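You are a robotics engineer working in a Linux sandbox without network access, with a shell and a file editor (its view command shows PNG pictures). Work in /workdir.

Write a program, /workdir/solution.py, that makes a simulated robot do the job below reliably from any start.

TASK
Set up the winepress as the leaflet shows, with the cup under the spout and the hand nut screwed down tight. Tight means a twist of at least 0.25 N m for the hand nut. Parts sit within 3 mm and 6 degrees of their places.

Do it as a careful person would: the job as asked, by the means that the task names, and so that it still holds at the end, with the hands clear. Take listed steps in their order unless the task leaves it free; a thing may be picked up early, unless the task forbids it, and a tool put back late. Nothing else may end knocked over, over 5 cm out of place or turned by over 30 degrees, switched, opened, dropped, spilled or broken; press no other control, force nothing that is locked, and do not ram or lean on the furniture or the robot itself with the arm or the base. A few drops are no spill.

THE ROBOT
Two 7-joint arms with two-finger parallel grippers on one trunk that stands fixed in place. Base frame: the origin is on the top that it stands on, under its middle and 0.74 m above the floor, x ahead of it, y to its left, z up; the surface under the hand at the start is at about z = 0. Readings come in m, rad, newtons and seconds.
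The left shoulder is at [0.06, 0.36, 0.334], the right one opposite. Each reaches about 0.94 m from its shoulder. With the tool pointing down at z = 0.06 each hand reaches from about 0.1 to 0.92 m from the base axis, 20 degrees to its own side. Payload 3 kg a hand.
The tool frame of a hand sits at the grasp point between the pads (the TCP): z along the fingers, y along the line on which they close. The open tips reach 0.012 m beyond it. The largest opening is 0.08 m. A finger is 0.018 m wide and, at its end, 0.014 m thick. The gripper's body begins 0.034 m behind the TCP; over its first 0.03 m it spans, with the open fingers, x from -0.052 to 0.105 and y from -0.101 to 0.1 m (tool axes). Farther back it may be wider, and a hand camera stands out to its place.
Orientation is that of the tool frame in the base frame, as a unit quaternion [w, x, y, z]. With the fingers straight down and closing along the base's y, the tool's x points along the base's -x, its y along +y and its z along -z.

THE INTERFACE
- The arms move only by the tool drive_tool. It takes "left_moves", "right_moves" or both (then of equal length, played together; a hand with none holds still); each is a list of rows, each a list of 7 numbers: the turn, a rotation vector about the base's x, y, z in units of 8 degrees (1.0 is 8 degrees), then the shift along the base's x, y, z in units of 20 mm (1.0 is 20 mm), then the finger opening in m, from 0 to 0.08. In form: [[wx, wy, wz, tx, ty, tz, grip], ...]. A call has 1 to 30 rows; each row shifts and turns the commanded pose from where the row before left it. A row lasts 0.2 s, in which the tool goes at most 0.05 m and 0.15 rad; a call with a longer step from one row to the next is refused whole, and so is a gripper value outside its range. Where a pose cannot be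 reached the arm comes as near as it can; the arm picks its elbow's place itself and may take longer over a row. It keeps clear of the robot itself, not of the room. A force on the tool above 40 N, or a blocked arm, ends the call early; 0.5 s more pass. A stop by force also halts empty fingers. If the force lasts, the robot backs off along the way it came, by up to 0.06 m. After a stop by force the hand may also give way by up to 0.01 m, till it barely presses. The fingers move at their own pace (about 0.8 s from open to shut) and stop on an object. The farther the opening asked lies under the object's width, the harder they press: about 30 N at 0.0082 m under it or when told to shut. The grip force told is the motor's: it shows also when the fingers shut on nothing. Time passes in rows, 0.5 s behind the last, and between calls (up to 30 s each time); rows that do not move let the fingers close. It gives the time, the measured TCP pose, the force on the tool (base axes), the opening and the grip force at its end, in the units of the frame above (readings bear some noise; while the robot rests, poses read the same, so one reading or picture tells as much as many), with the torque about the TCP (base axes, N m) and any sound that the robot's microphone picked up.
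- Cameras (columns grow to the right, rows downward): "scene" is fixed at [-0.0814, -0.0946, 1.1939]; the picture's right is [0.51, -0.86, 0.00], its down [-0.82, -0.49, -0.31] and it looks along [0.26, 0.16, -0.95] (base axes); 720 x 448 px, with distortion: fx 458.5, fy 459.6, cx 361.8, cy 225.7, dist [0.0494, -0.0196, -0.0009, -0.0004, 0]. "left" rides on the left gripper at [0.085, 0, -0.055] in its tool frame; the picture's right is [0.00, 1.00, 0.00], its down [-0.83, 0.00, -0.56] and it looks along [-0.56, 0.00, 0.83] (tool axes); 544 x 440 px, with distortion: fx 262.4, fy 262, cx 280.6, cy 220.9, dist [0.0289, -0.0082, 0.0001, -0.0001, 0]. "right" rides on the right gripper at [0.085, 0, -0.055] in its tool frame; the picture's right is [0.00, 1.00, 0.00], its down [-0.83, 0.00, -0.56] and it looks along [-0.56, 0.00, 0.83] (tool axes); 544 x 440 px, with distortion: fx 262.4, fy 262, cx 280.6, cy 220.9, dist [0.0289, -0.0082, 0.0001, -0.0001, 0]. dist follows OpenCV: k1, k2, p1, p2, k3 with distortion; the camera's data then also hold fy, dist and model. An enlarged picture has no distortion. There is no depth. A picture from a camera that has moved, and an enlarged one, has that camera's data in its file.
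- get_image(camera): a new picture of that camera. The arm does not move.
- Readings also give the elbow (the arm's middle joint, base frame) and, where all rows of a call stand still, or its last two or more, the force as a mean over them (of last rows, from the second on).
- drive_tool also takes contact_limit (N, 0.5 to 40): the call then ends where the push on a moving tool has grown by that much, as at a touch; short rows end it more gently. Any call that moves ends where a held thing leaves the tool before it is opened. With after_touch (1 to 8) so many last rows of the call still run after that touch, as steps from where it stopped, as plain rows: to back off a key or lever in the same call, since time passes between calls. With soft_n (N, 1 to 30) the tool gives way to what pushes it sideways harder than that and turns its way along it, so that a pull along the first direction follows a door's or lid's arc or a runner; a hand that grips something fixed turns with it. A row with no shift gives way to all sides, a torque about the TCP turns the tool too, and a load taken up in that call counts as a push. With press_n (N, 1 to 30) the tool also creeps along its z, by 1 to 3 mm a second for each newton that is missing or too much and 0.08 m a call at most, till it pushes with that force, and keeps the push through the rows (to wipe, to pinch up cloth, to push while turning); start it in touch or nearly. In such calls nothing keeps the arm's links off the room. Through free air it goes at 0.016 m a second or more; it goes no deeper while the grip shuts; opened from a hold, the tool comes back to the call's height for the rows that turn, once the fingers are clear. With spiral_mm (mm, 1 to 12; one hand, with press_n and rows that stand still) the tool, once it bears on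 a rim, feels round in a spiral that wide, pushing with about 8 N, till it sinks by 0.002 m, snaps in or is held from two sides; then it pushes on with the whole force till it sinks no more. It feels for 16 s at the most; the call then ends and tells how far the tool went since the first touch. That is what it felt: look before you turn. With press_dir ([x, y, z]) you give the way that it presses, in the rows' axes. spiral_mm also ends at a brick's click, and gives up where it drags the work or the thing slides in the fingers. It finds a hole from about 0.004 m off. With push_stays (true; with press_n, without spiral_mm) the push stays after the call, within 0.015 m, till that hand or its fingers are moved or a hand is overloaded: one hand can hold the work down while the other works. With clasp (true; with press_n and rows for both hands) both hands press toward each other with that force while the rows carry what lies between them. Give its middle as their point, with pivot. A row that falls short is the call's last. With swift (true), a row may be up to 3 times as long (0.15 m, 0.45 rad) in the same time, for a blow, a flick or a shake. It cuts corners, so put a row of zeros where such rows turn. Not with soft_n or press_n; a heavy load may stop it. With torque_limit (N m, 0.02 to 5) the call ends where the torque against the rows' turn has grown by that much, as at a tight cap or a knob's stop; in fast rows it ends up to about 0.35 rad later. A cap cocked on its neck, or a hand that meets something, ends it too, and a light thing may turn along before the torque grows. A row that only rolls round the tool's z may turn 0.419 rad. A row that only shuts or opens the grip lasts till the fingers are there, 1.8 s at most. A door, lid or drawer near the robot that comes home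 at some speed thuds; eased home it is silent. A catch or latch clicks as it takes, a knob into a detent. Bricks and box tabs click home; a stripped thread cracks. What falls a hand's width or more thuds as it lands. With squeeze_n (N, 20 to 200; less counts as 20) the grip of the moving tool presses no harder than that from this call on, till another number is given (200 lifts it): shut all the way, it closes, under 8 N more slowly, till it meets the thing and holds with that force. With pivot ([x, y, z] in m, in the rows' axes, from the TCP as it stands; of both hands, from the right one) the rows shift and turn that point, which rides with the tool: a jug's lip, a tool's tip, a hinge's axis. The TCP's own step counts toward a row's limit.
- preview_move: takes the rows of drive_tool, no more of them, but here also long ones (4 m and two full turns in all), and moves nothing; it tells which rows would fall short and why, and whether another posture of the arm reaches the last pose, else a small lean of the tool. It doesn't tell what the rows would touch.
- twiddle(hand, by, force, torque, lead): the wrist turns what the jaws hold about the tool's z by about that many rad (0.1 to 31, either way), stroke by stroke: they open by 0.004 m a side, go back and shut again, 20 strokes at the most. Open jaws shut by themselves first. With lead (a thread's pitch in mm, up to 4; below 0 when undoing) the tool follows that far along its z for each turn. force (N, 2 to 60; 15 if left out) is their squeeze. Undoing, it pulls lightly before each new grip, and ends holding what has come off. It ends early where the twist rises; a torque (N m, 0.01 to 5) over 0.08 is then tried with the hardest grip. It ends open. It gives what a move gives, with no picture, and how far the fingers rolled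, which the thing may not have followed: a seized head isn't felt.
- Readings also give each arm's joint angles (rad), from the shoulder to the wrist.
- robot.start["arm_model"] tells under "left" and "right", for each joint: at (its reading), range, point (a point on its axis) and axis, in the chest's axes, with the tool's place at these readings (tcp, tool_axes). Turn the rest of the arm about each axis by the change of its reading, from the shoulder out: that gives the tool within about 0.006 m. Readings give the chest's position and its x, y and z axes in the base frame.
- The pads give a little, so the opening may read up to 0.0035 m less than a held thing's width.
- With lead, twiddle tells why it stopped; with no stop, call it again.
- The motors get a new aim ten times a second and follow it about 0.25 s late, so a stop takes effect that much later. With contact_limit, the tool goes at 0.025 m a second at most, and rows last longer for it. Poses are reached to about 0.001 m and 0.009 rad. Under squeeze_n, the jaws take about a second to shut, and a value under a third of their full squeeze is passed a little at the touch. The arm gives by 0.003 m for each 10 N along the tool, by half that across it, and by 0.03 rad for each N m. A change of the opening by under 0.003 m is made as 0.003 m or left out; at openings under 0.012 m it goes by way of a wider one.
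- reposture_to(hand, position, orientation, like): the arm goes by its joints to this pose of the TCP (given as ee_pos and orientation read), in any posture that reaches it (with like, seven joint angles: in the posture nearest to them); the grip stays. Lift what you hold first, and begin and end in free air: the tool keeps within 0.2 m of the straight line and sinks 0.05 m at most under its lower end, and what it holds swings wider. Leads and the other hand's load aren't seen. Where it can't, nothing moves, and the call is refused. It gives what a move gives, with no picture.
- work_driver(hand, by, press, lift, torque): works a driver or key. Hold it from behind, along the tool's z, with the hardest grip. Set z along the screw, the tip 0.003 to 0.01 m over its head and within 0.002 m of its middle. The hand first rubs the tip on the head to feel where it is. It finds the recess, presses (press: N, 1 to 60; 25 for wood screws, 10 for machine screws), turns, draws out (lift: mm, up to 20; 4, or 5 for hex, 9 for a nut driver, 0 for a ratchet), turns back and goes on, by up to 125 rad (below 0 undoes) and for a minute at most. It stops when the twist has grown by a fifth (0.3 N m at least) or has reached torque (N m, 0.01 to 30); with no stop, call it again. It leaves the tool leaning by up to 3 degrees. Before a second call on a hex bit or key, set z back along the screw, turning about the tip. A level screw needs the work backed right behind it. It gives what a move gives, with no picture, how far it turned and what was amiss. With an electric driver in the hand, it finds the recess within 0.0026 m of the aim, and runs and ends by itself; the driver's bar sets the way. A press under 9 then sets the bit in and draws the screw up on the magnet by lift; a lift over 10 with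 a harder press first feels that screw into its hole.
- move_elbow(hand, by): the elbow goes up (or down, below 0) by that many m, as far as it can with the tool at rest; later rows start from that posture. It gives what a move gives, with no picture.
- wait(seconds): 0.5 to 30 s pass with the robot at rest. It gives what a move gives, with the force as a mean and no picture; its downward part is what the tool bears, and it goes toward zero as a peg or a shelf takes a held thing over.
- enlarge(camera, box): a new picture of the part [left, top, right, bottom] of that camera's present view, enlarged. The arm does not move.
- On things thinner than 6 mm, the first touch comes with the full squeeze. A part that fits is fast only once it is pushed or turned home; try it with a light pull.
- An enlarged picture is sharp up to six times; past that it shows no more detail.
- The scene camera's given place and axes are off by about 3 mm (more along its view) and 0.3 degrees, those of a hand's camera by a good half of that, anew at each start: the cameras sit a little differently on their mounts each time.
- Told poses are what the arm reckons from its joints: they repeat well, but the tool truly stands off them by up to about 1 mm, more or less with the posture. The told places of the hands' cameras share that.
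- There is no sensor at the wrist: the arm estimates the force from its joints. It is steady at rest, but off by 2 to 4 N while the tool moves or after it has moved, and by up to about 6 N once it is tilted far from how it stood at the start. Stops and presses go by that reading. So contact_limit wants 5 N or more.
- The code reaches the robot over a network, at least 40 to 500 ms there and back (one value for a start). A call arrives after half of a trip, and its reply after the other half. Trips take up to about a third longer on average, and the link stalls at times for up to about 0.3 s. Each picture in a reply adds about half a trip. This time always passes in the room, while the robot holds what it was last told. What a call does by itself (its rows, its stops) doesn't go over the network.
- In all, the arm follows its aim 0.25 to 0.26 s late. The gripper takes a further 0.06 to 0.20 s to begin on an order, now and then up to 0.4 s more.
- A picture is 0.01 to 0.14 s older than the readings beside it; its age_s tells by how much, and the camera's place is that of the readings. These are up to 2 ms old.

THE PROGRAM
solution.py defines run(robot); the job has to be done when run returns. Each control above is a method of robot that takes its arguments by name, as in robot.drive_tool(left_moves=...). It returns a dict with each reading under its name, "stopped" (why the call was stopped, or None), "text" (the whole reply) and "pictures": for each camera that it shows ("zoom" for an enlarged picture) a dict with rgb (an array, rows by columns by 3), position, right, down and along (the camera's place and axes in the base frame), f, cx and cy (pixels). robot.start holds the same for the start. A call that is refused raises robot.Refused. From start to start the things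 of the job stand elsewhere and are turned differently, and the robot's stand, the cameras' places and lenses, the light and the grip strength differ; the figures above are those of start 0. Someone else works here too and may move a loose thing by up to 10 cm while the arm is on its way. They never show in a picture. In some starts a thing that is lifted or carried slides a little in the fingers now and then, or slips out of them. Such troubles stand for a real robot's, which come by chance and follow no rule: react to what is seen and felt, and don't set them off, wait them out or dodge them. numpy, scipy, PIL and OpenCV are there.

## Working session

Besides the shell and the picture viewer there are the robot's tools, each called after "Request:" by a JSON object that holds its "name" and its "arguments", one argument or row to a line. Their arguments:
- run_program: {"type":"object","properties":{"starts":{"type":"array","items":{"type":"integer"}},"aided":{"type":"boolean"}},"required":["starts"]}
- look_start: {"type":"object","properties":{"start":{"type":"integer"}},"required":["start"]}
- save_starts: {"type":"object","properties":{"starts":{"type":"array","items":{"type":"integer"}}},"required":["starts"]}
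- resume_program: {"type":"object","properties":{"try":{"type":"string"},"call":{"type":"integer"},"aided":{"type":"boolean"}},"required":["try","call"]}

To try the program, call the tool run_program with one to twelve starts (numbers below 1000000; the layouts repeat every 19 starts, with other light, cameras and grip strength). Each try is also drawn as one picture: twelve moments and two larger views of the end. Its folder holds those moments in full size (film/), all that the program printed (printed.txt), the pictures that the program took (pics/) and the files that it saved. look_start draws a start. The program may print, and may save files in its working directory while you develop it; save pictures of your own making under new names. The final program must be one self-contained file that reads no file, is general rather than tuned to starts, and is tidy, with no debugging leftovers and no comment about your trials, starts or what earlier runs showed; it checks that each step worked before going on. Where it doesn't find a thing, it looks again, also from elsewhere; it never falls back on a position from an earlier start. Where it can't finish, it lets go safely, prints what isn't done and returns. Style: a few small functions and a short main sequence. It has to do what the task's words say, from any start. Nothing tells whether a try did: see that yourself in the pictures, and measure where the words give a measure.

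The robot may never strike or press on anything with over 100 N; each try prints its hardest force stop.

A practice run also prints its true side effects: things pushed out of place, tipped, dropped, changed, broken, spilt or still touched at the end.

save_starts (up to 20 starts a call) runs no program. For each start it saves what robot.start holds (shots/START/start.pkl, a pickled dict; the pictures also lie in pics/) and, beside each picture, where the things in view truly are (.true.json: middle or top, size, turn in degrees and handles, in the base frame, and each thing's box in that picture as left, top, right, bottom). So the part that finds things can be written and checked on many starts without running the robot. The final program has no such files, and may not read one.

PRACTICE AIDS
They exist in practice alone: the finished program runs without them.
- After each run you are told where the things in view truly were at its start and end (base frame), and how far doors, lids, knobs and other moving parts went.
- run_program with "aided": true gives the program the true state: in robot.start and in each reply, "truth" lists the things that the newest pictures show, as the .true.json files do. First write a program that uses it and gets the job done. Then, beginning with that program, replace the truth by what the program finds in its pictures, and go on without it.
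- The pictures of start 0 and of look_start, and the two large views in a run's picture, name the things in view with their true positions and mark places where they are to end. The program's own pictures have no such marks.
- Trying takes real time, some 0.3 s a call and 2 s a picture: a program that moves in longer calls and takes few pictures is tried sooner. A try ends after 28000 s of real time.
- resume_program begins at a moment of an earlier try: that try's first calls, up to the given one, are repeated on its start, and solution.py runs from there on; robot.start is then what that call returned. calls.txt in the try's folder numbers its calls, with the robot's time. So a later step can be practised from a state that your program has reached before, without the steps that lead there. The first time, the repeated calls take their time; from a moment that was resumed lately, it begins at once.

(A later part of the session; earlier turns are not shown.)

```bash
cd /workdir; cat src/c_find.py src/d_parts.py
```

```text
# ---------------------------------------------------------------- finding things

STANDING = [30 * MM, 30 * MM, 0.3 * MM, 0.1 * DEG, 0.1 * DEG, 20 * DEG]
RAISED = [30 * MM, 30 * MM, 10 * MM, 0.1 * DEG, 0.1 * DEG, 20 * DEG]
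LEANING = [30 * MM, 30 * MM, 10 * MM, 15 * DEG, 15 * DEG, 20 * DEG]
GRID = np.stack(np.meshgrid(np.arange(-0.2, 1.1, 0.004), np.arange(-0.9, 0.9, 0.004), indexing="ij"), -1)


def from_above(picture, image, z):
    """The image's values on GRID at that height; zero where the picture does not reach."""
    pixels = picture.project(np.dstack([GRID, np.full(GRID.shape[:2], z)]))
    return sample(image, pixels) * picture.covers(pixels)


def peaks(values, width, least):
    """The places on GRID where the smoothed values peak, the highest first."""
    smooth = cv2.GaussianBlur(values.astype(np.float32), (0, 0), width / 0.004)
    found = (smooth > least) & (smooth == ndimage.maximum_filter(smooth, 11))
    return GRID[found][np.argsort(-smooth[found])]


def find_wall(pictures):
    """A frame on the table's far edge, where the green wall begins, with x into the wall."""
    green, border, rise = [], [], []
    for picture in pictures:
        wall = cv2.GaussianBlur(from_above(picture, picture.likeness(WALL_COLOUR), 0), (0, 0), 1.5)
        table = ndimage.binary_dilation(from_above(picture, picture.likeness(TABLE_COLOUR), 0) > 0.2, iterations=5)
        slope = np.dstack(np.gradient(wall))
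        steep = table & (np.linalg.norm(slope, axis=-1) > 0.03)
        green.append(GRID[wall > 0.6]), border.append(GRID[steep]), rise.append(slope[steep])
    green, border, rise = (np.concatenate(each) for each in (green, border, rise))
    bounds, best = np.arange(0.3, 1.3, 0.004), (15, None)
    for yaw in np.arange(-80, 80, 0.5) * DEG:
        way = np.array([np.cos(yaw), np.sin(yaw)])
        edge = np.histogram(border @ way, bounds, weights=(rise @ way) * (unit(rise) @ way > 0.9))[0]
        merit = np.convolve(edge, (1, 2, 1), "same") - 0.01 * np.searchsorted(np.sort(green @ way), bounds[1:] - 0.02)
        if merit.max() > best[0]:
            best = merit.max(), flat(yaw=yaw) @ flat(x=bounds[merit.argmax()])
    return best[1]


def find_press(picture):
    for spot in peaks(from_above(picture, picture.likeness(POMACE_COLOUR), 0.14), 0.04, 0.25)[:1]:
        basket = search(picture, Thing(PRESS, flat(*spot)), 0.04, np.arange(0, 18, 3) * DEG, grain=3 * MM)
        basket = fit(picture, basket, STANDING, reach=3 * MM)
        return clearest(fit(picture, Thing(PRESS, basket.pose @ flat(yaw=stave * 18 * DEG)), STANDING)
                        for stave in range(20))
    return Thing(PRESS, flat(), 0.0)


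def find_leaflet(picture, wall, others):
    """It stands along the wall. The score counts edges out of view as missing."""
    best = Thing(LEAFLET, flat(), 0.0)
    for along in np.arange(-1.1, 1.1, 0.08):
        guess = Thing(LEAFLET, wall @ flat(-0.14, along, 0, -90 * DEG))
        if len(picture.edges_of(guess, others)[0]) > 60:
            found = fit(picture, search(picture, guess, 0.06, np.arange(-9, 10, 3) * DEG, others, 6 * MM),
                        STANDING, others, 6 * MM)
            found.score *= len(picture.edges_of(found, others)[0]) / len(LEAFLET.outline(np.array([0, -1, 1]))[0])
            best = clearest([best, found])
    return best


def clearest(things):
    return max(things, key=lambda thing: thing.score)


def refit(picture, thing, reach, swing=0.0, others=()):
    """Finds a standing thing again, within that reach and swing of where it is thought to be."""
    yaws = np.linspace(-swing, swing, 2 * round(swing / (5 * DEG)) + 1)
    return fit(picture, search(picture, thing, reach, yaws, others, max(1.5 * MM, reach / 10)), STANDING, others)


def locate(picture, part, reach, swing, others):
    """Like refit, for a part that may also lie on top of something or lean on it."""
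    found = refit(picture, part, reach, swing, others)
    for slack in (RAISED, LEANING):
        if found.score < 0.85 and (freer := fit(picture, found, slack, others, 5 * MM)).score > found.score + 0.08:
            found = freer
    return found


def guesses(picture, kind, known):
    """For each spot on the open table that has the kind's colour, a pose for each way in which it may rest there."""
    table = cv2.erode((picture.likeness(TABLE_COLOUR) > 0.5).astype(np.uint8), np.ones((7, 7)))
    if table.any():
        cv2.fillConvexPoly(table, cv2.convexHull(cv2.findNonZero(table)), 1)
    free = table > cv2.dilate(picture.mask([*picture.blockers, *known]), np.ones((5, 5)))
    tinted, size = from_above(picture, picture.likeness(kind.colour) * free, 0.015), 0.3 * kind.shape.radius
    for spot in peaks(tinted, size, 0.15)[:8]:
        found = [fit(picture, search(picture, guess, 0.012 + size, stance.yaws, known, 2.5 * MM), STANDING, known, 3 * MM)
                 for stance in kind.stances
                 if picture.has_good_view(guess := Thing(kind.shape, flat(*spot) @ stance.pose), known, 0.5)]
        if found := [guess for guess in found if guess.score > 0.45]:
            yield found


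# ---------------------------------------------------------------- the parts and their seats

@dataclass(eq=False)
class Grasp:
    """The hand's pose in a part's frame, the part's width between the pads, and the opening to come in with."""
    pose: np.ndarray
    width: float
    gape: float


def pinch(width, sole, x=0, y=0, yaw=0, spare=24, *, lean=0):
    """A grasp in mm and degrees: the pads' middle over x, y, and the lowest edge of the finger tips at sole."""
    height = sole + 7 * np.cos(lean * DEG) + 9 * abs(np.sin(lean * DEG))
    pose = tool(x * MM, y * MM, height * MM, yaw * DEG, lean * DEG) @ frame((0, 0, -5 * MM))
    return Grasp(pose, width * MM, min(width + spare, 80) * MM)


def resting(shape, turn=(0, 0, 0)):
    """The pose of a shape that is turned like this and rests on the table, its middle over the origin."""
    pose = frame(turn=turn) @ frame(-shape.middle)
    return shifted(pose, -apply(pose, shape.corners)[:, 2].min() * UP)


class Stance:
    """A way for a part to rest on the table.

    turns: in how many turns about the vertical it looks the same (0: in any).
    pinches: how to take it, told from the table under its middle; each is tried at all the leans.
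    tips: the leans from which it can be tipped over by a quarter turn.
    """

    def __init__(self, shape, turns, pinches, leans=(0, 22, 10, 33, 45, 60, -12, -25), turn=(0, 0, 0), tips=()):
        self.pose, self.turns = resting(shape, np.multiply(turn, DEG)), turns
        self.yaws = np.arange(0, 360 / turns, 8) * DEG if turns else [0]
        self.grasps, self.tips = ([pinch(*each, lean=lean) for lean in angles for each in pinches]
                                  for angles in (leans, tips))
        for grasp in self.grasps + self.tips:
            grasp.pose = inverse(self.pose) @ grasp.pose


@dataclass(eq=False)
class Kind:
    """A kind of loose part. Its first stance is upright; each other one is tipped into the one before."""
    name: str
    shape: Shape
    count: int
    colour: tuple
    stances: list
    squeeze: float = 200

    def stance_of(self, pose):
        return max(self.stances, key=lambda stance: stance.pose[2, :3] @ pose[2, :3])

    def same_poses(self, pose):
        stance = self.stance_of(pose)
        count = stance.turns or 18
        return [pose @ inverse(stance.pose) @ flat(yaw=2 * np.pi * i / count) @ stance.pose for i in range(count)]


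STEEP, TIPS = (0, 22, 10, 33, 45), (45, 55, 35)
PLATES = Kind("pressure plate", PLATE, 1, ((-1.3, -0.02, -0.1), (0.35, 0.05, 0.06)), [Stance(PLATE, 0, [(36, 8.5)])])
NUTS = Kind("hand nut", NUT, 1, ((-0.75, 0.68, -0.02), (0.5, 0.2, 0.1)),
            [Stance(NUT, 6, [(50, 5)]), Stance(NUT, 1, [(57, 14, 0, -4, -90)], turn=(90, 0, 0), tips=TIPS)])
HALF_BOARDS = Kind("half board", HALF_BOARD, 2, ((-0.2, 0.22, 0.28), (0.22, 0.05, 0.08)),
                   [Stance(HALF_BOARD, 1, [(width, 15.5, 0, -0.9, yaw + back, spare) for back in (0, 180)
                                           for width, yaw, spare in ((14, 0, 24), (38, 90, 13))])])
BLOCKS = Kind("block", BLOCK, 4, ((-0.7, 0.28, 0.2), (0.35, 0.09, 0.14)),
              [Stance(BLOCK, 2, [(20, 7, x) for x in (0, -35, 35)]),
               Stance(BLOCK, 2, [(20, 76, -5)], turn=(0, -90, 0), tips=(-45, -55, -35)),
               Stance(BLOCK, 2, [(26, 2, x) for x in (44, 11, -11)], turn=(90, 0, 0), tips=TIPS)])
WASHERS = Kind("washer", WASHER, 1, ((-0.2, 0.17, 0.56), (0.4, 0.08, 0.13)), [Stance(WASHER, 0, [(36, 1)], STEEP)])
CUPS = Kind("cup", CUP, 1, ((-0.4, -0.02, -0.09), (0.4, 0.035, 0.045)),
            [Stance(CUP, 0, [(58, 15)]), Stance(CUP, 1, [(58, 18, 3)], turn=(0, 90, 0), tips=TIPS)], squeeze=20)
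KINDS = {kind.shape: kind for kind in (PLATES, NUTS, HALF_BOARDS, BLOCKS, WASHERS, CUPS)}


@dataclass(eq=False)
class Step:
    """A step of the leaflet.

    seats: where the parts go, in the press's frame (x from the spindle toward the spout).
    grasps: those that leave the hand room at the seat.
    way: offsets from the seat through which the part comes in; it is aligned at the last one.
    play: by how much the fingers open to let go.
    """
    name: str
    kind: Kind
    seats: list
    grasps: list
    way: list
    play: float = 12 * MM


STEPS = [
    Step("cup under the spout", CUPS, [flat(0.1464, 0, 0.012)], [pinch(58, 15, lean=lean) for lean in (22, 33, 45)],
         [(0.03, 0, 0.075), (0.025, 0, 0.004), (0, 0, 0.004)]),
    Step("half boards", HALF_BOARDS, [flat(yaw=yaw) @ flat(y=0.5 * MM, z=0.14) for yaw in (0, np.pi)],
         [pinch(14, 15.2, 12, 33.5, lean=30), pinch(14, 15.2, -12, 33.5, 180, lean=30)],
         [(0, 0.02, 0.125), (0, 0.02, 0.034), (0, 0.0003, 0.032)], 4 * MM),
    Step("lower blocks", BLOCKS, [flat(0.03, 0, 0.154, np.pi / 2), flat(-0.03, 0, 0.154, np.pi / 2)],
         [pinch(20, 17.3, 42), pinch(20, 14, 44, lean=20), pinch(20, 13, 46, lean=40)],
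         [(0, 0, 0.115), (0, 0, 0.024)], 6 * MM),
    Step("upper blocks", BLOCKS, [flat(0, 0.03, 0.172), flat(0, -0.03, 0.172)],
         [pinch(20, 11, 40), pinch(20, 11, 32, lean=20), pinch(20, 11, 25, lean=45)],
         [(0, 0, 0.097), (0, 0, 0.015)], 6 * MM),
    Step("pressure plate", PLATES, [flat(z=0.198)], PLATES.stances[0].grasps[:2], [(0, 0, 0.087), (0, 0, 0.055)]),
    Step("washer", WASHERS, [flat(z=0.219)], WASHERS.stances[0].grasps[:1], [(0, 0, 0.066), (0, 0, 0.034)]),
    Step("hand nut", NUTS, [flat(z=0.238)], NUTS.stances[0].grasps[:2], [(0, 0, 0.05), (0, 0, 0.015)]),
]
NUT_DOWN = flat(z=0.226)
```

```bash
cd /workdir; cat src/e_arm.py src/f_hand.py src/g_bench.py
```

```text
# ---------------------------------------------------------------- the arms

EASY = np.array([0, -0.3, 0, 2.3, 0, 1.2, -0.8])
PARKED = np.array([-0.3, -0.8, 0, 1.45, 0, 2.2, -0.8])
CAMERA = frame((0.085, 0, -0.055), (0, -34.17 * DEG, 0)) @ flat(yaw=np.pi / 2)
HAND_SPHERES = np.array(
    [(0, y, z, 21) for y in range(-82, 83, 20) for z in (-54, -85)]
    + [(-36, 0, -57, 21), (-36, 0, -70, 21), (88, 0, -61, 24), (55, 0, -79, 14), (0, 0, -130, 48), (0, 0, -185, 52),
       (0, 62, -130, 28), (0, -62, -130, 28)]) * MM
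FOREARM_SPHERES = np.array([(300, 0, 66), (230, 0, 62), (165, 35, 52), (115, 72, 38), (65, 82, 42), (0, 75, 60),
                            (0, 0, 58)]) * MM
FINGER_SPHERES = np.array([(3, 7.5, 4.5, 7.5), (-3, 7.5, 4.5, 7.5), (0, 9, -7, 9), (0, 16, -22, 12)]) * MM


def fingers(pose, opening):
    return [Thing(FINGER, pose @ flat(yaw=yaw) @ flat(y=opening / 2)) for yaw in (0, np.pi)]


def backed_off(pose):
    return pose @ frame((0, 0, -0.07))


def aimed(orientation, target, distance):
    """The hand's pose, turned like the one given, that puts the target in the middle of its camera's view."""
    return shifted(orientation, target - apply(orientation @ CAMERA, distance * UP))


class Arm:
    """An arm's kinematics, for many postures at once."""

    def __init__(self, start, hand):
        model, chest = start["arm_model"][hand], np.array(start["chest position"])
        self.at, self.limits = np.array(model["at"]), np.transpose(model["range"])
        self.points, self.axes = model["point"] + chest, unit(np.array(model["axis"], float))
        self.side = np.sign(self.axes[0, 2])
        self.tool = frame(model["tcp"] + chest, Rotation.from_matrix(np.transpose(model["tool_axes"])).as_rotvec())

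    def forward(self, postures):
        """The hand's poses, and each joint's place and axis."""
        turn, shift, points, axes = np.tile(np.eye(3), (len(postures), 1, 1)), 0, [], []
        for point, axis, angle in zip(self.points, self.axes, (postures - self.at).T):
            points.append(turn @ point + shift), axes.append(turn @ axis)
            turn = turn @ Rotation.from_rotvec(angle[:, None] * axis).as_matrix()
            shift = points[-1] - turn @ point
        poses = np.tile(np.eye(4), (len(postures), 1, 1))
        poses[:, :3, :3], poses[:, :3, 3] = turn, shift
        return poses @ self.tool, np.stack(points, 1), np.stack(axes, 1)

    def solve(self, postures, goals, rounds):
        """Postures near the given ones that reach the goals, and by how much they miss them."""
        for left in range(rounds, -1, -1):
            poses, points, axes = self.forward(postures)
            turn = Rotation.from_matrix(goals[:, :3, :3] @ poses[:, :3, :3].transpose(0, 2, 1)).as_rotvec()
            miss = np.c_[goals[:, :3, 3] - poses[:, :3, 3], turn]
            if not left:
                return postures, np.abs(miss).max(1)
            moves = np.concatenate([np.cross(axes, poses[:, None, :3, 3] - points), axes], 2)
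            undo = moves @ np.linalg.inv(moves.transpose(0, 2, 1) @ moves + 1e-4 * np.eye(6))
            low, high = np.maximum(0.4 - np.abs(postures[None] - self.limits[:, None]), 0)
            wish = (low - high) * (left > 4)
            step = wish + (undo @ (miss - (wish[:, None] @ moves)[:, 0])[..., None])[..., 0]
            postures = np.clip(postures + step / np.maximum(1, np.abs(step).max(1, keepdims=True) / 0.3), *self.limits)

    def postures_for(self, goals, swivel):
        """Postures that reach the goals, with the elbow swung aside by about the swivel."""
        reach = goals[:, :2, 3] - self.points[0, :2]
        heading, yaw = np.arctan2(reach[:, 1], reach[:, 0]), np.arctan2(-goals[:, 0, 1], goals[:, 1, 1])
        postures = np.tile(EASY + swivel * np.array([-0.9, 0.4 * swivel, 1, 0, -0.5, 0, 0]), (len(goals), 1))
        postures[:, 0] += self.side * heading
        postures[:, 6] += (self.side * (heading - yaw) - EASY[6] + np.pi) % (2 * np.pi) - np.pi
        return self.solve(np.clip(postures, *self.limits), goals, 24)

    def spheres(self, postures, opening, load=None):
        """Centres and radii of spheres that wrap the arm, its hand and what that carries."""
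        poses, points, axes = self.forward(postures)
        jaw = FINGER_SPHERES + (0, opening / 2, 0, 0)
        parts = [HAND_SPHERES, jaw, jaw * (1, -1, 1, 1)]
        if load:
            parts.append(np.c_[apply(load.pose, load.shape.skin), np.zeros(len(load.shape.skin))])
        hand = np.concatenate(parts)
        upper, elbow, wrist, roll = (points[:, i] for i in (2, 3, 5, 6))
        forearm = axes[:, 4] * np.sign(((wrist - elbow) * axes[:, 4]).sum(1, keepdims=True))
        links = [(upper, 0.068), (roll - 0.107 * poses[:, :3, 2], 0.052)]
        links += [(elbow + side * axes[:, 3], 0.066) for side in (-0.055, 0, 0.055)]
        links += [(wrist - back * forearm + self.side * aside * axes[:, 5], radius)
                  for back, aside, radius in FOREARM_SPHERES]
        centres = np.concatenate([hand[:, :3] @ poses[:, :3, :3].transpose(0, 2, 1) + poses[:, None, :3, 3],
                                  np.stack([centre for centre, _ in links], 1)], 1)
        return centres, np.r_[hand[:, 3], [radius for _, radius in links]]


@dataclass
class Mover:
    """Plans for one arm among obstacles, each given with the berth it wants, and the other arm's spheres."""
    arm: Arm
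    opening: float
    load: Thing
    obstacles: list
    other_arm: tuple

    @cached_property
    def other_arm_tree(self):
        return cKDTree(self.other_arm[0][0])

    def clearance(self, postures, floor):
        centres, radii = self.arm.spheres(postures, self.opening, self.load)
        room = np.full(centres.shape[:2], 0.05)
        radii = np.broadcast_to(radii, room.shape)
        for thing, berth in self.obstacles:
            near = np.linalg.norm(centres - thing.middle, axis=-1) - radii < thing.shape.radius + berth + 0.05
            room[near] = np.minimum(room[near], thing.distance(centres[near]) - radii[near] - berth)
        distance, which = self.other_arm_tree.query(centres, 3)
        room = np.minimum(room, (distance - self.other_arm[1][which]).min(-1) - radii - 0.015)
        return np.minimum(room, 5 * (centres[..., 2] - radii - floor)).min(1)

    def trace(self, postures, ways, floor=-5 * MM):
        """Follows each way in straight lines; gives how comfortable that is, or -inf where it cannot be done."""
        trail, worst = [postures], 0
        for a, b in zip(ways.transpose(1, 0, 2, 3), ways.transpose(1, 0, 2, 3)[1:]):
            count = int(np.linalg.norm((b - a)[:, :3, 3], axis=1).max() / 0.04) + 1
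            for share in np.arange(1, count + 1) / count:
                goals = b.copy()
                goals[:, :3, 3] = (a + share * (b - a))[:, :3, 3]
                postures, miss = self.arm.solve(postures, goals, 3)
                trail.append(postures)
                worst = np.maximum(worst, miss)
        trail = np.array(trail)
        slack = np.minimum(trail - self.arm.limits[0] - (0, 0, 0, 0.35, 0, 0, 0), self.arm.limits[1] - trail).min((0, 2))
        able = (worst < MM) & (slack > 0.04)
        room = np.full(len(ways), -1.0)
        if able.any():
            room[able] = self.clearance(trail[:, able].reshape(-1, 7), floor).reshape(len(trail), -1).min(0)
        comfort = np.minimum(slack / 0.3, 1) + np.minimum(room / 0.015, 1) - 0.1 * np.abs(trail[-1][:, [2, 4]]).sum(1)
        return np.where(able & (room > 0), comfort, -np.inf)

    def rate(self, ways):
        """For each way, the comfort of the best posture to begin it in, and that posture."""
        ways = np.array(ways)
        comforts, starts = np.full(len(ways), -np.inf), np.zeros((len(ways), 7))
        for swivel in (0, 0.7, -0.7, 1.5, -1.5):
            postures, miss = self.arm.postures_for(ways[:, 0], swivel)
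            tried = np.flatnonzero((miss < MM) & (comforts < 1.5))
            if len(tried):
                comfort = self.trace(postures[tried], ways[tried])
                better = tried[comfort > comforts[tried]]
                comforts[tried], starts[better] = np.maximum(comforts[tried], comfort), postures[better]
        return comforts, starts

    def strain(self, a, b, floor, least_room):
        """The cost of going from one posture to another: for passing close to things, and for carrying high."""
        postures = np.linspace(a, b, 33)
        room, places = self.clearance(postures, floor), self.arm.forward(postures)[0][:, :3, 3]
        if room.min() < least_room:
            return np.inf
        toll = np.maximum(1 - room / 0.03, 0) + places[:, 2] * bool(self.load)
        return 15 * toll @ np.linalg.norm(np.gradient(places, axis=0), axis=1)

    def waypoints(self, start, goal):
        """The start, the goal, and postures to go by: backed off, raised to several levels, and folded up."""
        seeds = np.array([start, goal, (start + goal) / 2])
        poses = self.arm.forward(seeds)[0]
        heights, nodes = poses[:, 2, 3], [seeds[:2], self.arm.solve(seeds, backed_off(poses), 12)[0]]
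        for rise, level in ((0.02, heights[:2].max()), (0.04, 0.12), (0.07, 0.2), (0.1, 0.33), (0.15, 0.45)):
            raised = poses.copy()
            raised[:, 2, 3] = np.maximum(heights + rise, level)
            nodes.append(self.arm.solve(seeds, raised, 12)[0])
        return np.concatenate([*nodes, [np.r_[seed[0], PARKED[1:6], seed[6]] for seed in seeds], [PARKED, EASY]])

    def route(self, start, goal, floor):
        """Postures to go through, joint by joint, from the start to the goal; None if there is no free route."""
        nodes = self.waypoints(start, goal)
        least_room = np.full(len(nodes), 8 * MM)
        least_room[:2] = np.minimum(8 * MM, self.clearance(nodes[:2], floor) - 2 * MM)
        cost, checked = 0.4 + np.abs(nodes[:, None] - nodes).max(-1), set()
        while True:
            length, before = shortest_path(cost, return_predecessors=True, indices=0)
            if np.isinf(length[1]):
                return None
            route = [1]
            while route[0] != 0:
                route.insert(0, before[route[0]])
            if not (fresh := set(zip(route, route[1:])) - checked):
                return nodes[route[1:]]
            for a, b in fresh:
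                cost[b, a] = cost[a, b] = cost[a, b] + self.strain(nodes[a], nodes[b], floor, least_room[[a, b]].min())
                checked |= {(a, b), (b, a)}


# ---------------------------------------------------------------- the robot's controls

class Trouble(Exception):
    """Something did not go as planned; the message tells what."""


class Stuck(Exception):
    """Trying again will not help."""


class Hand:
    """An arm with its gripper and camera.

    load: what it holds, in the tool's frame. way_out: the poses that lead from where it is back into free air.
    mount: how its camera sits off its told place. drift: how the pose reading is off the camera's steadier one.
    """

    def __init__(self, robot, name):
        self.robot, self.name, self.arm = robot, name, Arm(robot.start, name)
        self.readings, self.lens = dict(robot.start), robot.start["pictures"][name]
        self.opening, self.load, self.way_out = 0.08, None, []
        self.mount, self.drift = np.eye(4), np.eye(4)
        self.attempt, self.failures = None, []

    def call(self, control, **arguments):
        """Runs a control; gives why it was stopped, or None."""
        try:
            self.readings.update(getattr(self.robot, control)(**arguments))
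        except self.robot.Refused as refusal:
            raise Trouble(f"{control} was refused: {refusal}") from None
        stopped = self.readings["stopped"]
        if self.load and ("left the tool" in (stopped or "") or self.is_empty):
            raise Trouble(f"the {KINDS[self.load.shape].name} slipped out of the {self.name} hand")
        return stopped

    def reading(self, name):
        return np.array(self.readings[f"{self.name}_{name}"])

    @property
    def posture(self):
        return self.reading("joint angles")

    @property
    def pose(self):
        turn = Rotation.from_quat(np.roll(self.reading("orientation"), -1)).as_rotvec()
        return frame(self.reading("ee_pos"), turn) @ self.drift

    @property
    def is_empty(self):
        return self.reading("grip_width") < 4 * MM

    @property
    def held(self):
        return Thing(self.load.shape, self.pose @ self.load.pose)

    def drive(self, goal, **guards):
        """Goes straight to the goal, slowing down toward it."""
        turn, shift = turn_between(self.pose, goal), (goal - self.pose)[:3, 3]
        count = min(int(max(np.linalg.norm(shift) / 0.012, np.linalg.norm(turn) / 0.045)) + 3, 30)
        rows = [[*(share * turn / (8 * DEG)).tolist(), *(share * shift / 0.02).tolist(), self.opening]
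                for share in -np.diff(np.linspace(1, 0, count + 1) ** 2.5)]
        return self.call("drive_tool", **{f"{self.name}_moves": rows}, **guards)

    def feel(self, goal):
        """Goes toward the goal till it is there or touches something; gives the distance left."""
        for _ in range(4):
            before = self.pose
            if not self.drive(goal, contact_limit=8) or gap(before, self.pose) < 1.5 * MM:
                break
        return gap(self.pose, goal)

    def grip(self, opening, **limits):
        self.opening = float(min(opening, 0.08))
        self.call("drive_tool", **{f"{self.name}_moves": [[0, 0, 0, 0, 0, 0, self.opening]]}, **limits)

    def jump(self, posture):
        goal, self.drift = self.arm.forward(posture[None])[0][0], np.eye(4)
        return self.call("reposture_to", hand=self.name, position=goal[:3, 3].tolist(), like=posture.tolist(),
                         orientation=np.roll(Rotation.from_matrix(goal[:3, :3]).as_quat(), 1).tolist())

    def picture(self, thing=None):
        """The camera's whole view, or the part of it around the thing."""
        size = np.array(np.shape(self.lens["rgb"])[1::-1])
        middle, half = size / 2, size / 2
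        if thing:
            pixels = Picture(self.lens, self.pose @ CAMERA).project(apply(thing.pose, thing.shape.corners))
            low, high = np.clip(pixels.min(0), 0, size), np.clip(pixels.max(0), 0, size)
            half = half * np.clip(1.35 * ((high - low) / size).max(), 0.2, 1)
            middle = np.clip((low + high) / 2, half, size - half)
        self.call("enlarge", camera=self.name, box=np.r_[middle - half, middle + half].round().astype(int).tolist())
        data = self.readings["pictures"]["zoom"]
        self.drift = self.drift @ inverse(self.pose) @ camera_pose(data) @ inverse(CAMERA)
        return Picture(data, camera_pose(data) @ self.mount, fingers(self.pose, self.reading("grip_width")))


# ---------------------------------------------------------------- planning and getting about

LIFT = 0.06
BASE_BERTH = 0.112


class Bench:
    """The two hands, and what is known to stand where."""

    def __init__(self, robot):
        self.hands = [Hand(robot, name) for name in HANDS]
        self.wall = self.press = self.leaflet = None
        self.loose, self.seated, self.last_seen = [], [], []
        self.fixed = [Thing(POLE, flat())] + [Thing(ARM_BASE, flat(*hand.arm.points[0, :2])) for hand in self.hands]

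    def other(self, hand):
        return self.hands[hand is self.hands[0]]

    def things(self, but=None):
        known = [*self.fixed, self.press, self.leaflet, *self.loose, *self.seated]
        return [thing for thing in known if thing and thing is not but]

    def lacks(self, kind):
        return sum(part.shape is kind.shape for part in self.loose + self.seated) < kind.count

    def mover(self, hand, opening, load=None, but=None, at_seat=False, other_posture=PARKED):
        """A planner for the hand. At a seat it may come close to the press and to the parts on it."""
        obstacles = [(Thing(WALL, self.wall), 0.03)] + [(thing, 2 * MM) for thing in self.fixed]
        obstacles += [(part, 4 * MM) for part in self.loose + self.seated * (not at_seat) if part is not but]
        if self.press:
            obstacles.append((Thing(PRESS_BULK, self.press.pose), 0 if at_seat else 4 * MM))
        if self.leaflet:
            obstacles.append((Thing(LEAFLET_BULK, self.leaflet.pose), 0.008))
        return Mover(hand.arm, opening, load, obstacles, self.other(hand).arm.spheres(other_posture[None], 0.08))

    @property
    def floor(self):
        """The height above which fast moves meet nothing unknown."""
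        return 0.048 if self.press and self.leaflet else 0.29


@dataclass
class Choice:
    """A hand, the posture that it begins in, the poses it goes through, and how it holds a part that is at the pose."""
    comfort: float = -np.inf
    hand: Hand = None
    posture: np.ndarray = None
    way: list = None
    pose: np.ndarray = None
    grasp: Grasp = None

    def __bool__(self):
        return bool(np.isfinite(self.comfort))


def best(choices):
    return max(choices, key=lambda choice: choice.comfort, default=Choice())


def choices(hand, mover, ways, poses, grasp=None):
    """One choice for each way. Postures from which something went wrong count for less."""
    comforts, postures = mover.rate(ways)
    for failed in hand.failures:
        comforts -= np.abs(postures - failed).max(1) < 0.3
    return [Choice(comfort, hand, *each, grasp) for comfort, *each in zip(comforts, postures, ways, poses)]


def lifts_for(bench, part):
    """Ways to lift a part, as offsets; one that lies close to an arm's base is first drawn away from it."""
    skin, others = apply(part.pose, part.shape.skin), bench.things(but=part)

    def berth(shift):
        return min(np.linalg.norm((skin + shift - hand.arm.points[0])[:, :2], axis=1).min() for hand in bench.hands)

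    if berth(0) > BASE_BERTH:
        return [[LIFT * UP]]
    rays = ([circle(radius, 8, count=13)[i] for radius in range(10, 80, 10)] for i in range(12))
    shifts = (next(shift for shift in ray if berth(shift) > BASE_BERTH)
              for ray in rays if berth(ray[0]) > berth(0) and berth(ray[-1]) > BASE_BERTH)
    return [[shift, shift + LIFT * UP] for shift in shifts
            if min(other.distance(skin + shift).min() for other in others) > 4 * MM]


def ways_to_take(bench, hand, grasp, poses, part=None):
    poses, lifts = zip(*product(poses, part and lifts_for(bench, part) or [[LIFT * UP]]))
    ways = [[backed_off(at), at, *(shifted(at, offset) for offset in lift)] for at, lift in zip(np.array(poses) @ grasp.pose, lifts)]
    return choices(hand, bench.mover(hand, grasp.gape, but=part), ways, poses, grasp)


def way_to_take(bench, hand, grasp, part):
    return best(ways_to_take(bench, hand, grasp, KINDS[part.shape].same_poses(part.pose), part))


def way_to_seat(bench, hand, grasp, step, seat, part=None, misplaced=None):
    """The way on to the seat; or, for a part that lies misplaced there, the same way backward."""
    seat, grasp = bench.press.pose @ seat, Grasp(grasp.pose, grasp.width, grasp.width + step.play)
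    poses = step.kind.same_poses(misplaced.pose if misplaced else seat)
    ways = [[shifted(at, seat[:3, :3] @ offset) for offset in step.way] + [at, backed_off(at)]
            for at in np.array(poses) @ grasp.pose]
    mover = bench.mover(hand, grasp.gape, but=misplaced or part, at_seat=True)
    return best(choices(hand, mover, [way[::-1] for way in ways] if misplaced else ways, poses, grasp))


def ways_to_view(bench, hand, target, distance, leans):
    poses = [aimed(tool(0, 0, 0, yaw * DEG, lean * DEG), target, distance)
             for yaw in range(0, 360, 20) for lean in leans]
    return choices(hand, bench.mover(hand, 0.08), [[pose] for pose in poses], poses)


def travel(bench, hand, posture):
    """Takes the hand through free air to the posture."""
    mover = bench.mover(hand, hand.reading("grip_width"), hand.load, other_posture=bench.other(hand).posture)
    route = mover.route(hand.posture, posture, bench.floor)
    if route is None:
        raise Trouble(f"no free route for the {hand.name} arm")
    for a, b in zip([hand.posture, *route], route):
        count = int(np.abs(b - a)[:6].max() / 1.1) + 1
        for share in np.arange(1, count + 1) / count:
            if stopped := hand.jump(a + share * (b - a)):
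                raise Trouble(stopped)


def park(bench, hand):
    if np.abs(hand.posture - PARKED).max() > 0.1:
        travel(bench, hand, PARKED)


def go(bench, choice):
    """Brings the chosen hand to its posture, with the other one out of the way; an empty one opens for its grasp."""
    if not choice:
        raise Trouble("out of reach")
    hand = choice.hand
    hand.attempt, gape = choice.posture, choice.grasp and not hand.load and choice.grasp.gape
    park(bench, bench.other(hand))
    if gape and gape < hand.opening:
        hand.grip(gape)
    travel(bench, hand, choice.posture)
    if gape and gape > hand.opening:
        hand.grip(gape)
    hand.call("wait", seconds=0.5)
```

```bash
cd /workdir; cat src/h_look.py src/i_work.py
```

```text
# ---------------------------------------------------------------- looking around

SPOTS = [(0.36, 0.28), (0.36, -0.28), (0.15, 0), (0.58, -0.05), (0.55, -0.45), (0.2, -0.5), (0.58, 0.3), (0.25, 0.55)]
FREE = [4 * MM] * 3 + [1 * DEG] * 3


def tour(bench, spots):
    """Takes a camera over each spot in turn, first looking straight down and then aslant; yields its hand."""
    for lean, (x, y) in product((34, 5), spots):
        hand = bench.hands[bool(y < 0)]
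        try:
            go(bench, best(ways_to_view(bench, hand, np.array([x, y, 0]), 0.5, [lean])))
        except Trouble:
            continue
        yield hand


def note_fixtures(bench, picture):
    if not bench.press and (press := find_press(picture)).score > 0.58:
        bench.press = press
    if not bench.leaflet and (leaflet := find_leaflet(picture, bench.wall, bench.things())).score > 0.48:
        bench.leaflet = leaflet
    return bench.press and bench.leaflet


def get_bearings(bench):
    """Finds the wall before anything moves, then parks the arms and finds the press and the leaflet."""
    for swing in (0, 0.3, -0.6, 0.3):
        for hand in bench.hands * bool(swing):
            hand.drive(hand.pose @ flat(yaw=swing))
        pictures = [hand.picture() for hand in bench.hands]
        if (wall := find_wall(pictures)) is not None:
            bench.wall = wall
            break
    else:
        raise Trouble("the wall was not found")
    for hand in bench.hands * 2:
        with suppress(Trouble):
            park(bench, hand)
    views = chain(pictures, (hand.picture() for hand in tour(bench, SPOTS)))
    if not any(note_fixtures(bench, picture) for picture in views):
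        raise Trouble("the press or the leaflet was not found")


def sightings_of_press(bench, hand):
    """Pictures of the press from four sides, each with where it seems to stand."""
    views = [view for view in ways_to_view(bench, hand, apply(bench.press.pose, 0.13 * UP), 0.32, (8, 45))
             if view.comfort > 1.2]
    sightings, taken = [], [best(views).pose]
    while views and len(sightings) < 4:
        view = views.pop(np.argmax([min(np.linalg.norm(turn_between(view.pose, pose)) for pose in taken)
                                    for view in views]))
        with suppress(Trouble):
            go(bench, view)
            picture = hand.picture(bench.press)
            press = fit(picture, refit(picture, bench.press, 0.012), FREE)
            if press.score > 0.55:
                sightings.append((picture, press)), taken.append(view.pose)
    return sightings


def calibrate(bench):
    """Finds how the cameras truly sit on the hands, and with that where the press truly stands."""
    sightings = [sightings_of_press(bench, hand) for hand in bench.hands]
    if sum(map(len, sightings)) < 3:
        raise Trouble("the press could not be seen well")
    spread = np.r_[0.02, 0.02, 0.05, ([2 * MM] * 3 + [0.25 * DEG] * 3) * 2]

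    def poses(values):
        x, y, yaw, *mounts = values * spread
        return bench.press.pose @ flat(x, y, 0, yaw), [frame(*mount) for mount in np.reshape(mounts, (2, 2, 3))]

    def misses(values):
        press, mounts = poses(values)
        return np.r_[values, np.ravel([
            (picture.project(apply(picture.pose @ inverse(picture.pose @ mount) @ press, PRESS.skin))
             - picture.project(apply(seen.pose, PRESS.skin))) / picture.pixels_per_metre(seen.middle) / (2 * MM)
            for mount, each in zip(mounts, sightings) for picture, seen in each])]

    bench.press.pose, mounts = poses(least_squares(misses, np.zeros(15), loss="soft_l1").x)
    for hand, mount in zip(bench.hands, mounts):
        hand.mount = mount


def scan(bench, hand):
    """Adds the missing parts that the hand's camera sees, each borne out by an enlarged picture."""
    wide = hand.picture()
    for kind in filter(bench.lacks, KINDS.values()):
        found = []
        for alike in guesses(wide, kind, bench.things()):
            picture = hand.picture(clearest(alike))
            found.append(clearest(locate(picture, guess, 5 * MM, 5 * DEG, bench.things()) for guess in alike))
        for part in sorted(found, key=lambda part: -part.score):
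            if part.score > 0.68 and bench.lacks(kind) and all(
                    other.distance(part.middle[None])[0] > 5 * MM for other in bench.loose):
                bench.loose.append(part)


def survey(bench, kinds):
    """Looks around, first where a part was last seen, till all parts of these kinds are accounted for."""
    if any(map(bench.lacks, kinds)):
        for hand in tour(bench, [*bench.last_seen, *SPOTS]):
            scan(bench, hand)
            if not any(map(bench.lacks, kinds)):
                break


# ---------------------------------------------------------------- handling the parts

HELD = [5 * MM, 5 * MM, 1 * MM, 0.5 * DEG, 0.5 * DEG, 0.7 * DEG]
KNOWN = [1.5 * MM, 1.5 * MM, 1 * MM, 0.15 * DEG, 0.15 * DEG, 0.5 * DEG]
SEATED = [3 * MM, 3 * MM, 1 * MM, 0.7 * DEG, 0.7 * DEG, 5 * DEG]
TWIST = 0.45
PADS = frame(turn=(np.pi / 2, 0, 0))


def reach(hand, goal, slack=3 * MM):
    if (left := hand.feel(goal)) > slack:
        raise Trouble(f"the {hand.name} hand stopped {left / MM:.0f} mm short")


def venture(hand, goal):
    """Goes to a goal in close quarters, and notes the way back."""
    hand.way_out.insert(0, hand.pose)
    reach(hand, goal)


def withdraw(hand):
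    while hand.way_out:
        reach(hand, hand.way_out[0], 0.01)
        del hand.way_out[0]


def look_at_load(bench, hand):
    """Measures how the load sits between the pads, where it may have slid or swung."""
    shape, picture = hand.load.shape, hand.picture(hand.held).relative_to(hand.pose @ PADS)
    others = [Thing(PRESS, inverse(hand.pose @ PADS) @ bench.press.pose)]
    before = inverse(PADS) @ hand.load.pose

    def sought(pose, reach):
        return search(picture, Thing(shape, pose), reach, others=others, grain=max(0.8 * MM, reach / 8))

    same = clearest(fit(picture, sought(flat(z=aside) @ before, 4 * MM), HELD, others) for aside in (0, -2 * MM, 2 * MM))
    if same.score < 0.8:
        swung = sorted((sought(flat(yaw=swing * DEG) @ before, 0.012) for swing in range(-30, 31, 3)),
                       key=lambda thing: thing.score)
        swung = clearest(fit(picture, each, HELD[:5] + [3 * DEG], others) for each in swung[-3:])
        same = swung if swung.score > same.score + 0.1 else same
    if same.score < 0.45:
        raise Trouble(f"the {KINDS[shape].name} does not show in the hand")
    hand.load = Thing(shape, PADS @ same.pose, same.score)


def look_at_press(bench, hand):
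    """The press's pose as the hand's camera sees it from where it is."""
    picture = hand.picture()
    press = fit(picture, bench.press, KNOWN, bench.seated + ([hand.held] if hand.load else []))
    return (press if press.score > 0.45 else bench.press).pose


def pick(bench, choice, part):
    hand, grasp, kind = choice.hand, choice.grasp, KINDS[part.shape]
    go(bench, choice)
    bench.loose.remove(part)
    bench.last_seen = [part.middle[:2]]
    seen = locate(hand.picture(part), Thing(part.shape, choice.pose), 0.018, 10 * DEG, bench.things())
    if seen.score < 0.55:
        raise Trouble(f"the {kind.name} is no longer where it was")
    at = seen.pose @ grasp.pose
    venture(hand, at @ frame((0, 0, -0.045)))
    venture(hand, at)
    hand.grip(0, squeeze_n=kind.squeeze)
    if abs(hand.reading("grip_width") - grasp.width) > 4 * MM:
        hand.grip(grasp.gape)
        raise Trouble(f"the fingers did not close on the {kind.name}")
    hand.load = Thing(part.shape, inverse(grasp.pose))
    hand.way_out = [shifted(at, (pose - choice.way[1])[:3, 3]) for pose in choice.way[2:]]
    withdraw(hand)
    if kind is WASHERS and abs(seen.pose[2, 3] - 8 * MM) < 3 * MM:
        bench.fixed.append(Thing(PEG_REST, flat(*seen.middle[:2])))
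    look_at_load(bench, hand)


def lower(hand, pose, slack=4.5 * MM):
    """Brings the load down on to the pose, and a little farther if nothing bears it there."""
    goal = pose @ inverse(hand.load.pose)
    hand.way_out.insert(0, hand.pose)
    hand.feel(shifted(goal, -2 * MM * UP))
    if (left := (hand.pose - goal)[2, 3]) > slack:
        raise Trouble(f"the {KINDS[hand.load.shape].name} was stopped {left / MM:.0f} mm too high")


def let_go(hand, play):
    hand.grip(hand.reading("grip_width") + play)
    hand.load, hand.way_out = None, [backed_off(hand.pose)]
    withdraw(hand)


def hold_of(hand):
    return Grasp(inverse(hand.load.pose), float(hand.reading("grip_width")), 0.08)


def align(bench, hand, wanted):
    """Steers the load to a pose told in the press's frame, by sight of both; gives the press's pose as seen."""
    for _ in range(4):
        look_at_load(bench, hand)
        press = look_at_press(bench, hand)
        goal = press @ wanted @ inverse(hand.load.pose)
        if gap(hand.held.pose, press @ wanted) < 0.8 * MM and np.linalg.norm(turn_between(goal, hand.pose)) < DEG:
            break
        reach(hand, goal)
    return press


def place(bench, choice, step, seat):
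    hand = choice.hand
    go(bench, choice)
    target = inverse(bench.press.pose) @ choice.pose
    stops = [shifted(target, seat[:3, :3] @ offset) for offset in step.way]
    for stop in stops[1:]:
        look_at_load(bench, hand)
        venture(hand, bench.press.pose @ stop @ inverse(hand.load.pose))
    lower(hand, align(bench, hand, stops[-1]) @ target)
    let_go(hand, step.play)
    check_seat(bench, hand, Thing(step.kind.shape, target))


def check_seat(bench, hand, wanted):
    """Books the part as seated if it shows at the wanted pose on the press, or as loose if it shows near it."""
    wanted = Thing(wanted.shape, look_at_press(bench, hand) @ wanted.pose)
    picture, others = hand.picture(wanted), [bench.press, *bench.seated]
    part = fit(picture, search(picture, wanted, 3 * MM, others=others, grain=0.8 * MM), SEATED, others)
    if part.score < 0.7:
        guesses = (search(picture, Thing(wanted.shape, shifted(wanted.pose, high * MM * UP)), 0.012,
                          np.arange(-10, 11, 5) * DEG, others) for high in (0, 3, 6))
        aside = clearest(fit(picture, guess, [5 * MM] * 3 + [5 * DEG] * 3, others) for guess in guesses)
        part = aside if aside.score > part.score + 0.1 else part
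    off, turn = np.linalg.norm(part.middle - wanted.middle), np.linalg.norm(turn_between(part.pose, wanted.pose))
    if part.score < 0.45:
        raise Trouble(f"the {KINDS[part.shape].name} does not show on its seat")
    if off > 2.3 * MM or turn > 4.5 * DEG:
        bench.loose.append(part)
        raise Trouble(f"the {KINDS[part.shape].name} is {off / MM:.1f} mm and {turn / DEG:.0f} degrees off its seat")
    bench.seated.append(part)


def free_poses(bench, shape, rest):
    """Poses like the given one on open table, well away from everything."""
    spots = np.array([(x, y, 0.01) for x in np.arange(0.24, 0.66, 0.05) for y in np.arange(-0.4, 0.41, 0.05)])
    things = [Thing(WALL, bench.wall), Thing(LEAFLET_BULK, bench.leaflet.pose), *bench.things()]
    spots = spots[np.min([thing.distance(spots) for thing in things], axis=0) > shape.radius + 0.035]
    return [flat(x, y, 0, yaw * DEG) @ rest for x, y, _ in spots[::len(spots) // 24 + 1] for yaw in range(0, 360, 30)]


def set_down(bench, hand, stance=None, holds=()):
    """Puts the load on the table in that stance, if possible where one of the holds (a hand and its grasp) can take it.

    A load that has swung too far to be levelled is put down with one edge first.
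    """
    kind, hold, up = KINDS[hand.load.shape], hold_of(hand), hand.held.pose[2, :3]
    hold.gape, stance = hold.width + 0.012, stance or kind.stance_of(hand.held.pose)
    for share in (0, 0.5, 1):
        turn = Rotation.align_vectors(UP, share * up + (1 - share) * stance.pose[2, :3])[0].as_rotvec()
        poses = free_poses(bench, kind.shape, resting(kind.shape, turn) if share else stance.pose)
        if ways := list(filter(None, ways_to_take(bench, hand, hold, poses))):
            break
    else:
        raise Trouble(f"no room to put the {kind.name} down")
    later = [[way.comfort for way in ways_to_take(bench, *each, [way.pose for way in ways])] for each in holds]
    for way, comfort in zip(ways, np.max(later + [[-2] * len(ways)], axis=0)):
        way.comfort += comfort - 2 * gap(way.way[-1], hand.pose)
    choice = best(ways)
    choice.posture = hand.arm.solve(choice.posture[None], choice.way[-1][None], 8)[0][0]
    go(bench, choice)
    with suppress(Trouble):
        look_at_load(bench, hand)
    hand.feel(shifted(choice.pose @ inverse(hand.load.pose), 0.02 * UP))
    lower(hand, choice.pose, np.inf)
    bench.loose.append(Thing(kind.shape, choice.pose))
    let_go(hand, 0.012)


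def shift_part(bench, part, holds):
    """Tips a toppled part toward upright; else moves the part to where it can be tipped, or taken with one of the holds."""
    stances = KINDS[part.shape].stances
    stance = KINDS[part.shape].stance_of(part.pose)
    for grasps, goal in ((stance.tips, stances[stances.index(stance) - 1]), (stance.grasps, stance)):
        if choice := best(way_to_take(bench, hand, grasp, part) for hand, grasp in product(bench.hands, grasps)):
            pick(bench, choice, part)
            return set_down(bench, choice.hand, goal, list(product(bench.hands, goal.tips)) or holds)
    raise Trouble("the part is out of reach")


def fetch(bench, step, seats):
    """Picks up the handiest part; or moves an awkward one so that it can be taken well."""
    kind = step.kind
    parts = [part for part in bench.loose if part.shape is kind.shape]
    if not parts:
        raise Stuck(f"no {kind.name} was found")
    upright = [part for part in parts if kind.stance_of(part.pose) is kind.stances[0]]
    for part, seat in product(upright, seats):
        if np.linalg.norm(part.middle - apply(bench.press.pose @ seat, part.shape.middle)) < 0.02:
            return pick(bench, best(way_to_seat(bench, hand, grasp, step, seat, misplaced=part)
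                                    for hand in bench.hands for grasp in step.grasps), part)
    options, holds = [], []
    for hand, grasp in product(bench.hands, step.grasps):
        if seating := best(way_to_seat(bench, hand, grasp, step, seat, parts[0]) for seat in seats):
            holds.append((hand, grasp))
            options += [(seating.comfort, way_to_take(bench, hand, grasp, part), part) for part in upright]
    if not holds:
        raise Trouble("the seat is out of reach")
    if options := [option for option in options if option[1]]:
        return pick(bench, *max(options, key=lambda option: option[0] + option[1].comfort)[1:])
    shift_part(bench, (upright or parts)[0], holds)


def deliver(bench, hand, step, seats):
    """Seats the hand's load and strikes that seat off the list; puts the load down if it is held too awkwardly."""
    ways = [way_to_seat(bench, hand, hold_of(hand), step, seat) for seat in seats]
    which = np.argmax([way.comfort for way in ways])
    if ways[which].comfort < -0.5:
        return set_down(bench, hand)
    place(bench, ways[which], step, seats[which])
    del seats[which]


def recover(bench):
    """Backs the hands out of whatever they were doing; frees one that is not sure of its load."""
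    for hand in bench.hands:
        load, hand.load = hand.load, None
        if load:
            hand.grip(0)
            if hand.is_empty:
                bench.last_seen, hand.attempt = [hand.pose[:2, 3]], None
            else:
                hand.load = load
        if hand.attempt is not None:
            hand.failures.append(hand.attempt)
        with suppress(Trouble):
            withdraw(hand)
        hand.attempt, hand.way_out = None, []
        if hand.load:
            try:
                look_at_load(bench, hand)
            except Trouble:
                with suppress(Trouble):
                    set_down(bench, hand)


def persist(bench, name, action, tries):
    """Repeats the action, recovering from its troubles, till it tells that it is done."""
    for _ in range(tries):
        try:
            if action():
                return
        except Trouble as trouble:
            print(f"{name}: {trouble}")
            recover(bench)
    raise Stuck(f"{name}: too many tries")


def do_step(bench, step):
    seats = list(step.seats)

    def advance():
        if holding := [hand for hand in bench.hands if hand.load]:
            deliver(bench, holding[0], step, seats)
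        else:
            survey(bench, [step.kind])
            fetch(bench, step, seats)
        return not seats

    persist(bench, step.name, advance, 8 + 8 * len(seats))


def tighten(bench):
    """Screws the hand nut down till the twist is reached, and checks that it has come down on the washer."""
    nut, grasp = bench.seated[-1], NUTS.stances[0].grasps[0]
    poses = NUTS.same_poses(flat(*nut.pose[:3, 3], yaw_of(nut.pose)))
    ways = [way for hand in bench.hands for way in choices(
        hand, bench.mover(hand, grasp.gape, at_seat=True), [[backed_off(at), at] for at in poses @ grasp.pose], poses, grasp)]
    for way in filter(None, ways):
        way.comfort -= 0.3 * abs(way.posture[6] - EASY[6])
    choice = best(ways)
    hand = choice.hand
    go(bench, choice)
    seen = fit(hand.picture(nut), Thing(NUT, choice.pose), SEATED, bench.things(but=nut))
    venture(hand, flat(*seen.pose[:3, 3], yaw_of(seen.pose)) @ grasp.pose)
    for _ in range(6):
        if stopped := hand.call("twiddle", hand=hand.name, by=31, force=15, torque=TWIST, lead=2):
            break
    hand.opening, hand.way_out = 0.08, [backed_off(hand.pose)]
    withdraw(hand)
    down = look_at_press(bench, hand) @ NUT_DOWN
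    picture, others = hand.picture(nut), bench.things(but=nut)
    seen = clearest(fit(picture, search(picture, Thing(NUT, shifted(down, high * MM * UP)), 2 * MM,
                                        np.arange(0, 60, 4) * DEG, others), SEATED, others) for high in range(0, 13, 3))
    nut.pose = seen.pose
    if seen.score < 0.5 or gap(seen.pose, down) > 2.5 * MM:
        raise Trouble("the nut has not come down on the washer")
    if "rose to the torque" not in (stopped or ""):
        raise Trouble("the twist was not reached")
    return True


def stand_down(bench):
    """Puts down whatever is still held, and takes the hands clear."""
    for hand in bench.hands:
        if hand.load:
            try:
                set_down(bench, hand)
            except Trouble:
                with suppress(Trouble):
                    hand.feel(shifted(hand.pose, -hand.pose[2, 3] * UP))
                    let_go(hand, 0.012)
    for hand in bench.hands * 2 * (bench.wall is not None):
        with suppress(Trouble):
            park(bench, hand)


def run(robot):
    bench, to_do = Bench(robot), [step.name for step in STEPS] + ["tightening"]
    try:
        get_bearings(bench)
        calibrate(bench)
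        survey(bench, KINDS.values())
        for step in STEPS:
            do_step(bench, step)
            del to_do[0]
        persist(bench, to_do[0], lambda: tighten(bench), 4)
    except (Trouble, Stuck) as reason:
        print(f"Not done: {', '.join(to_do)} ({reason})")
    stand_down(bench)
```

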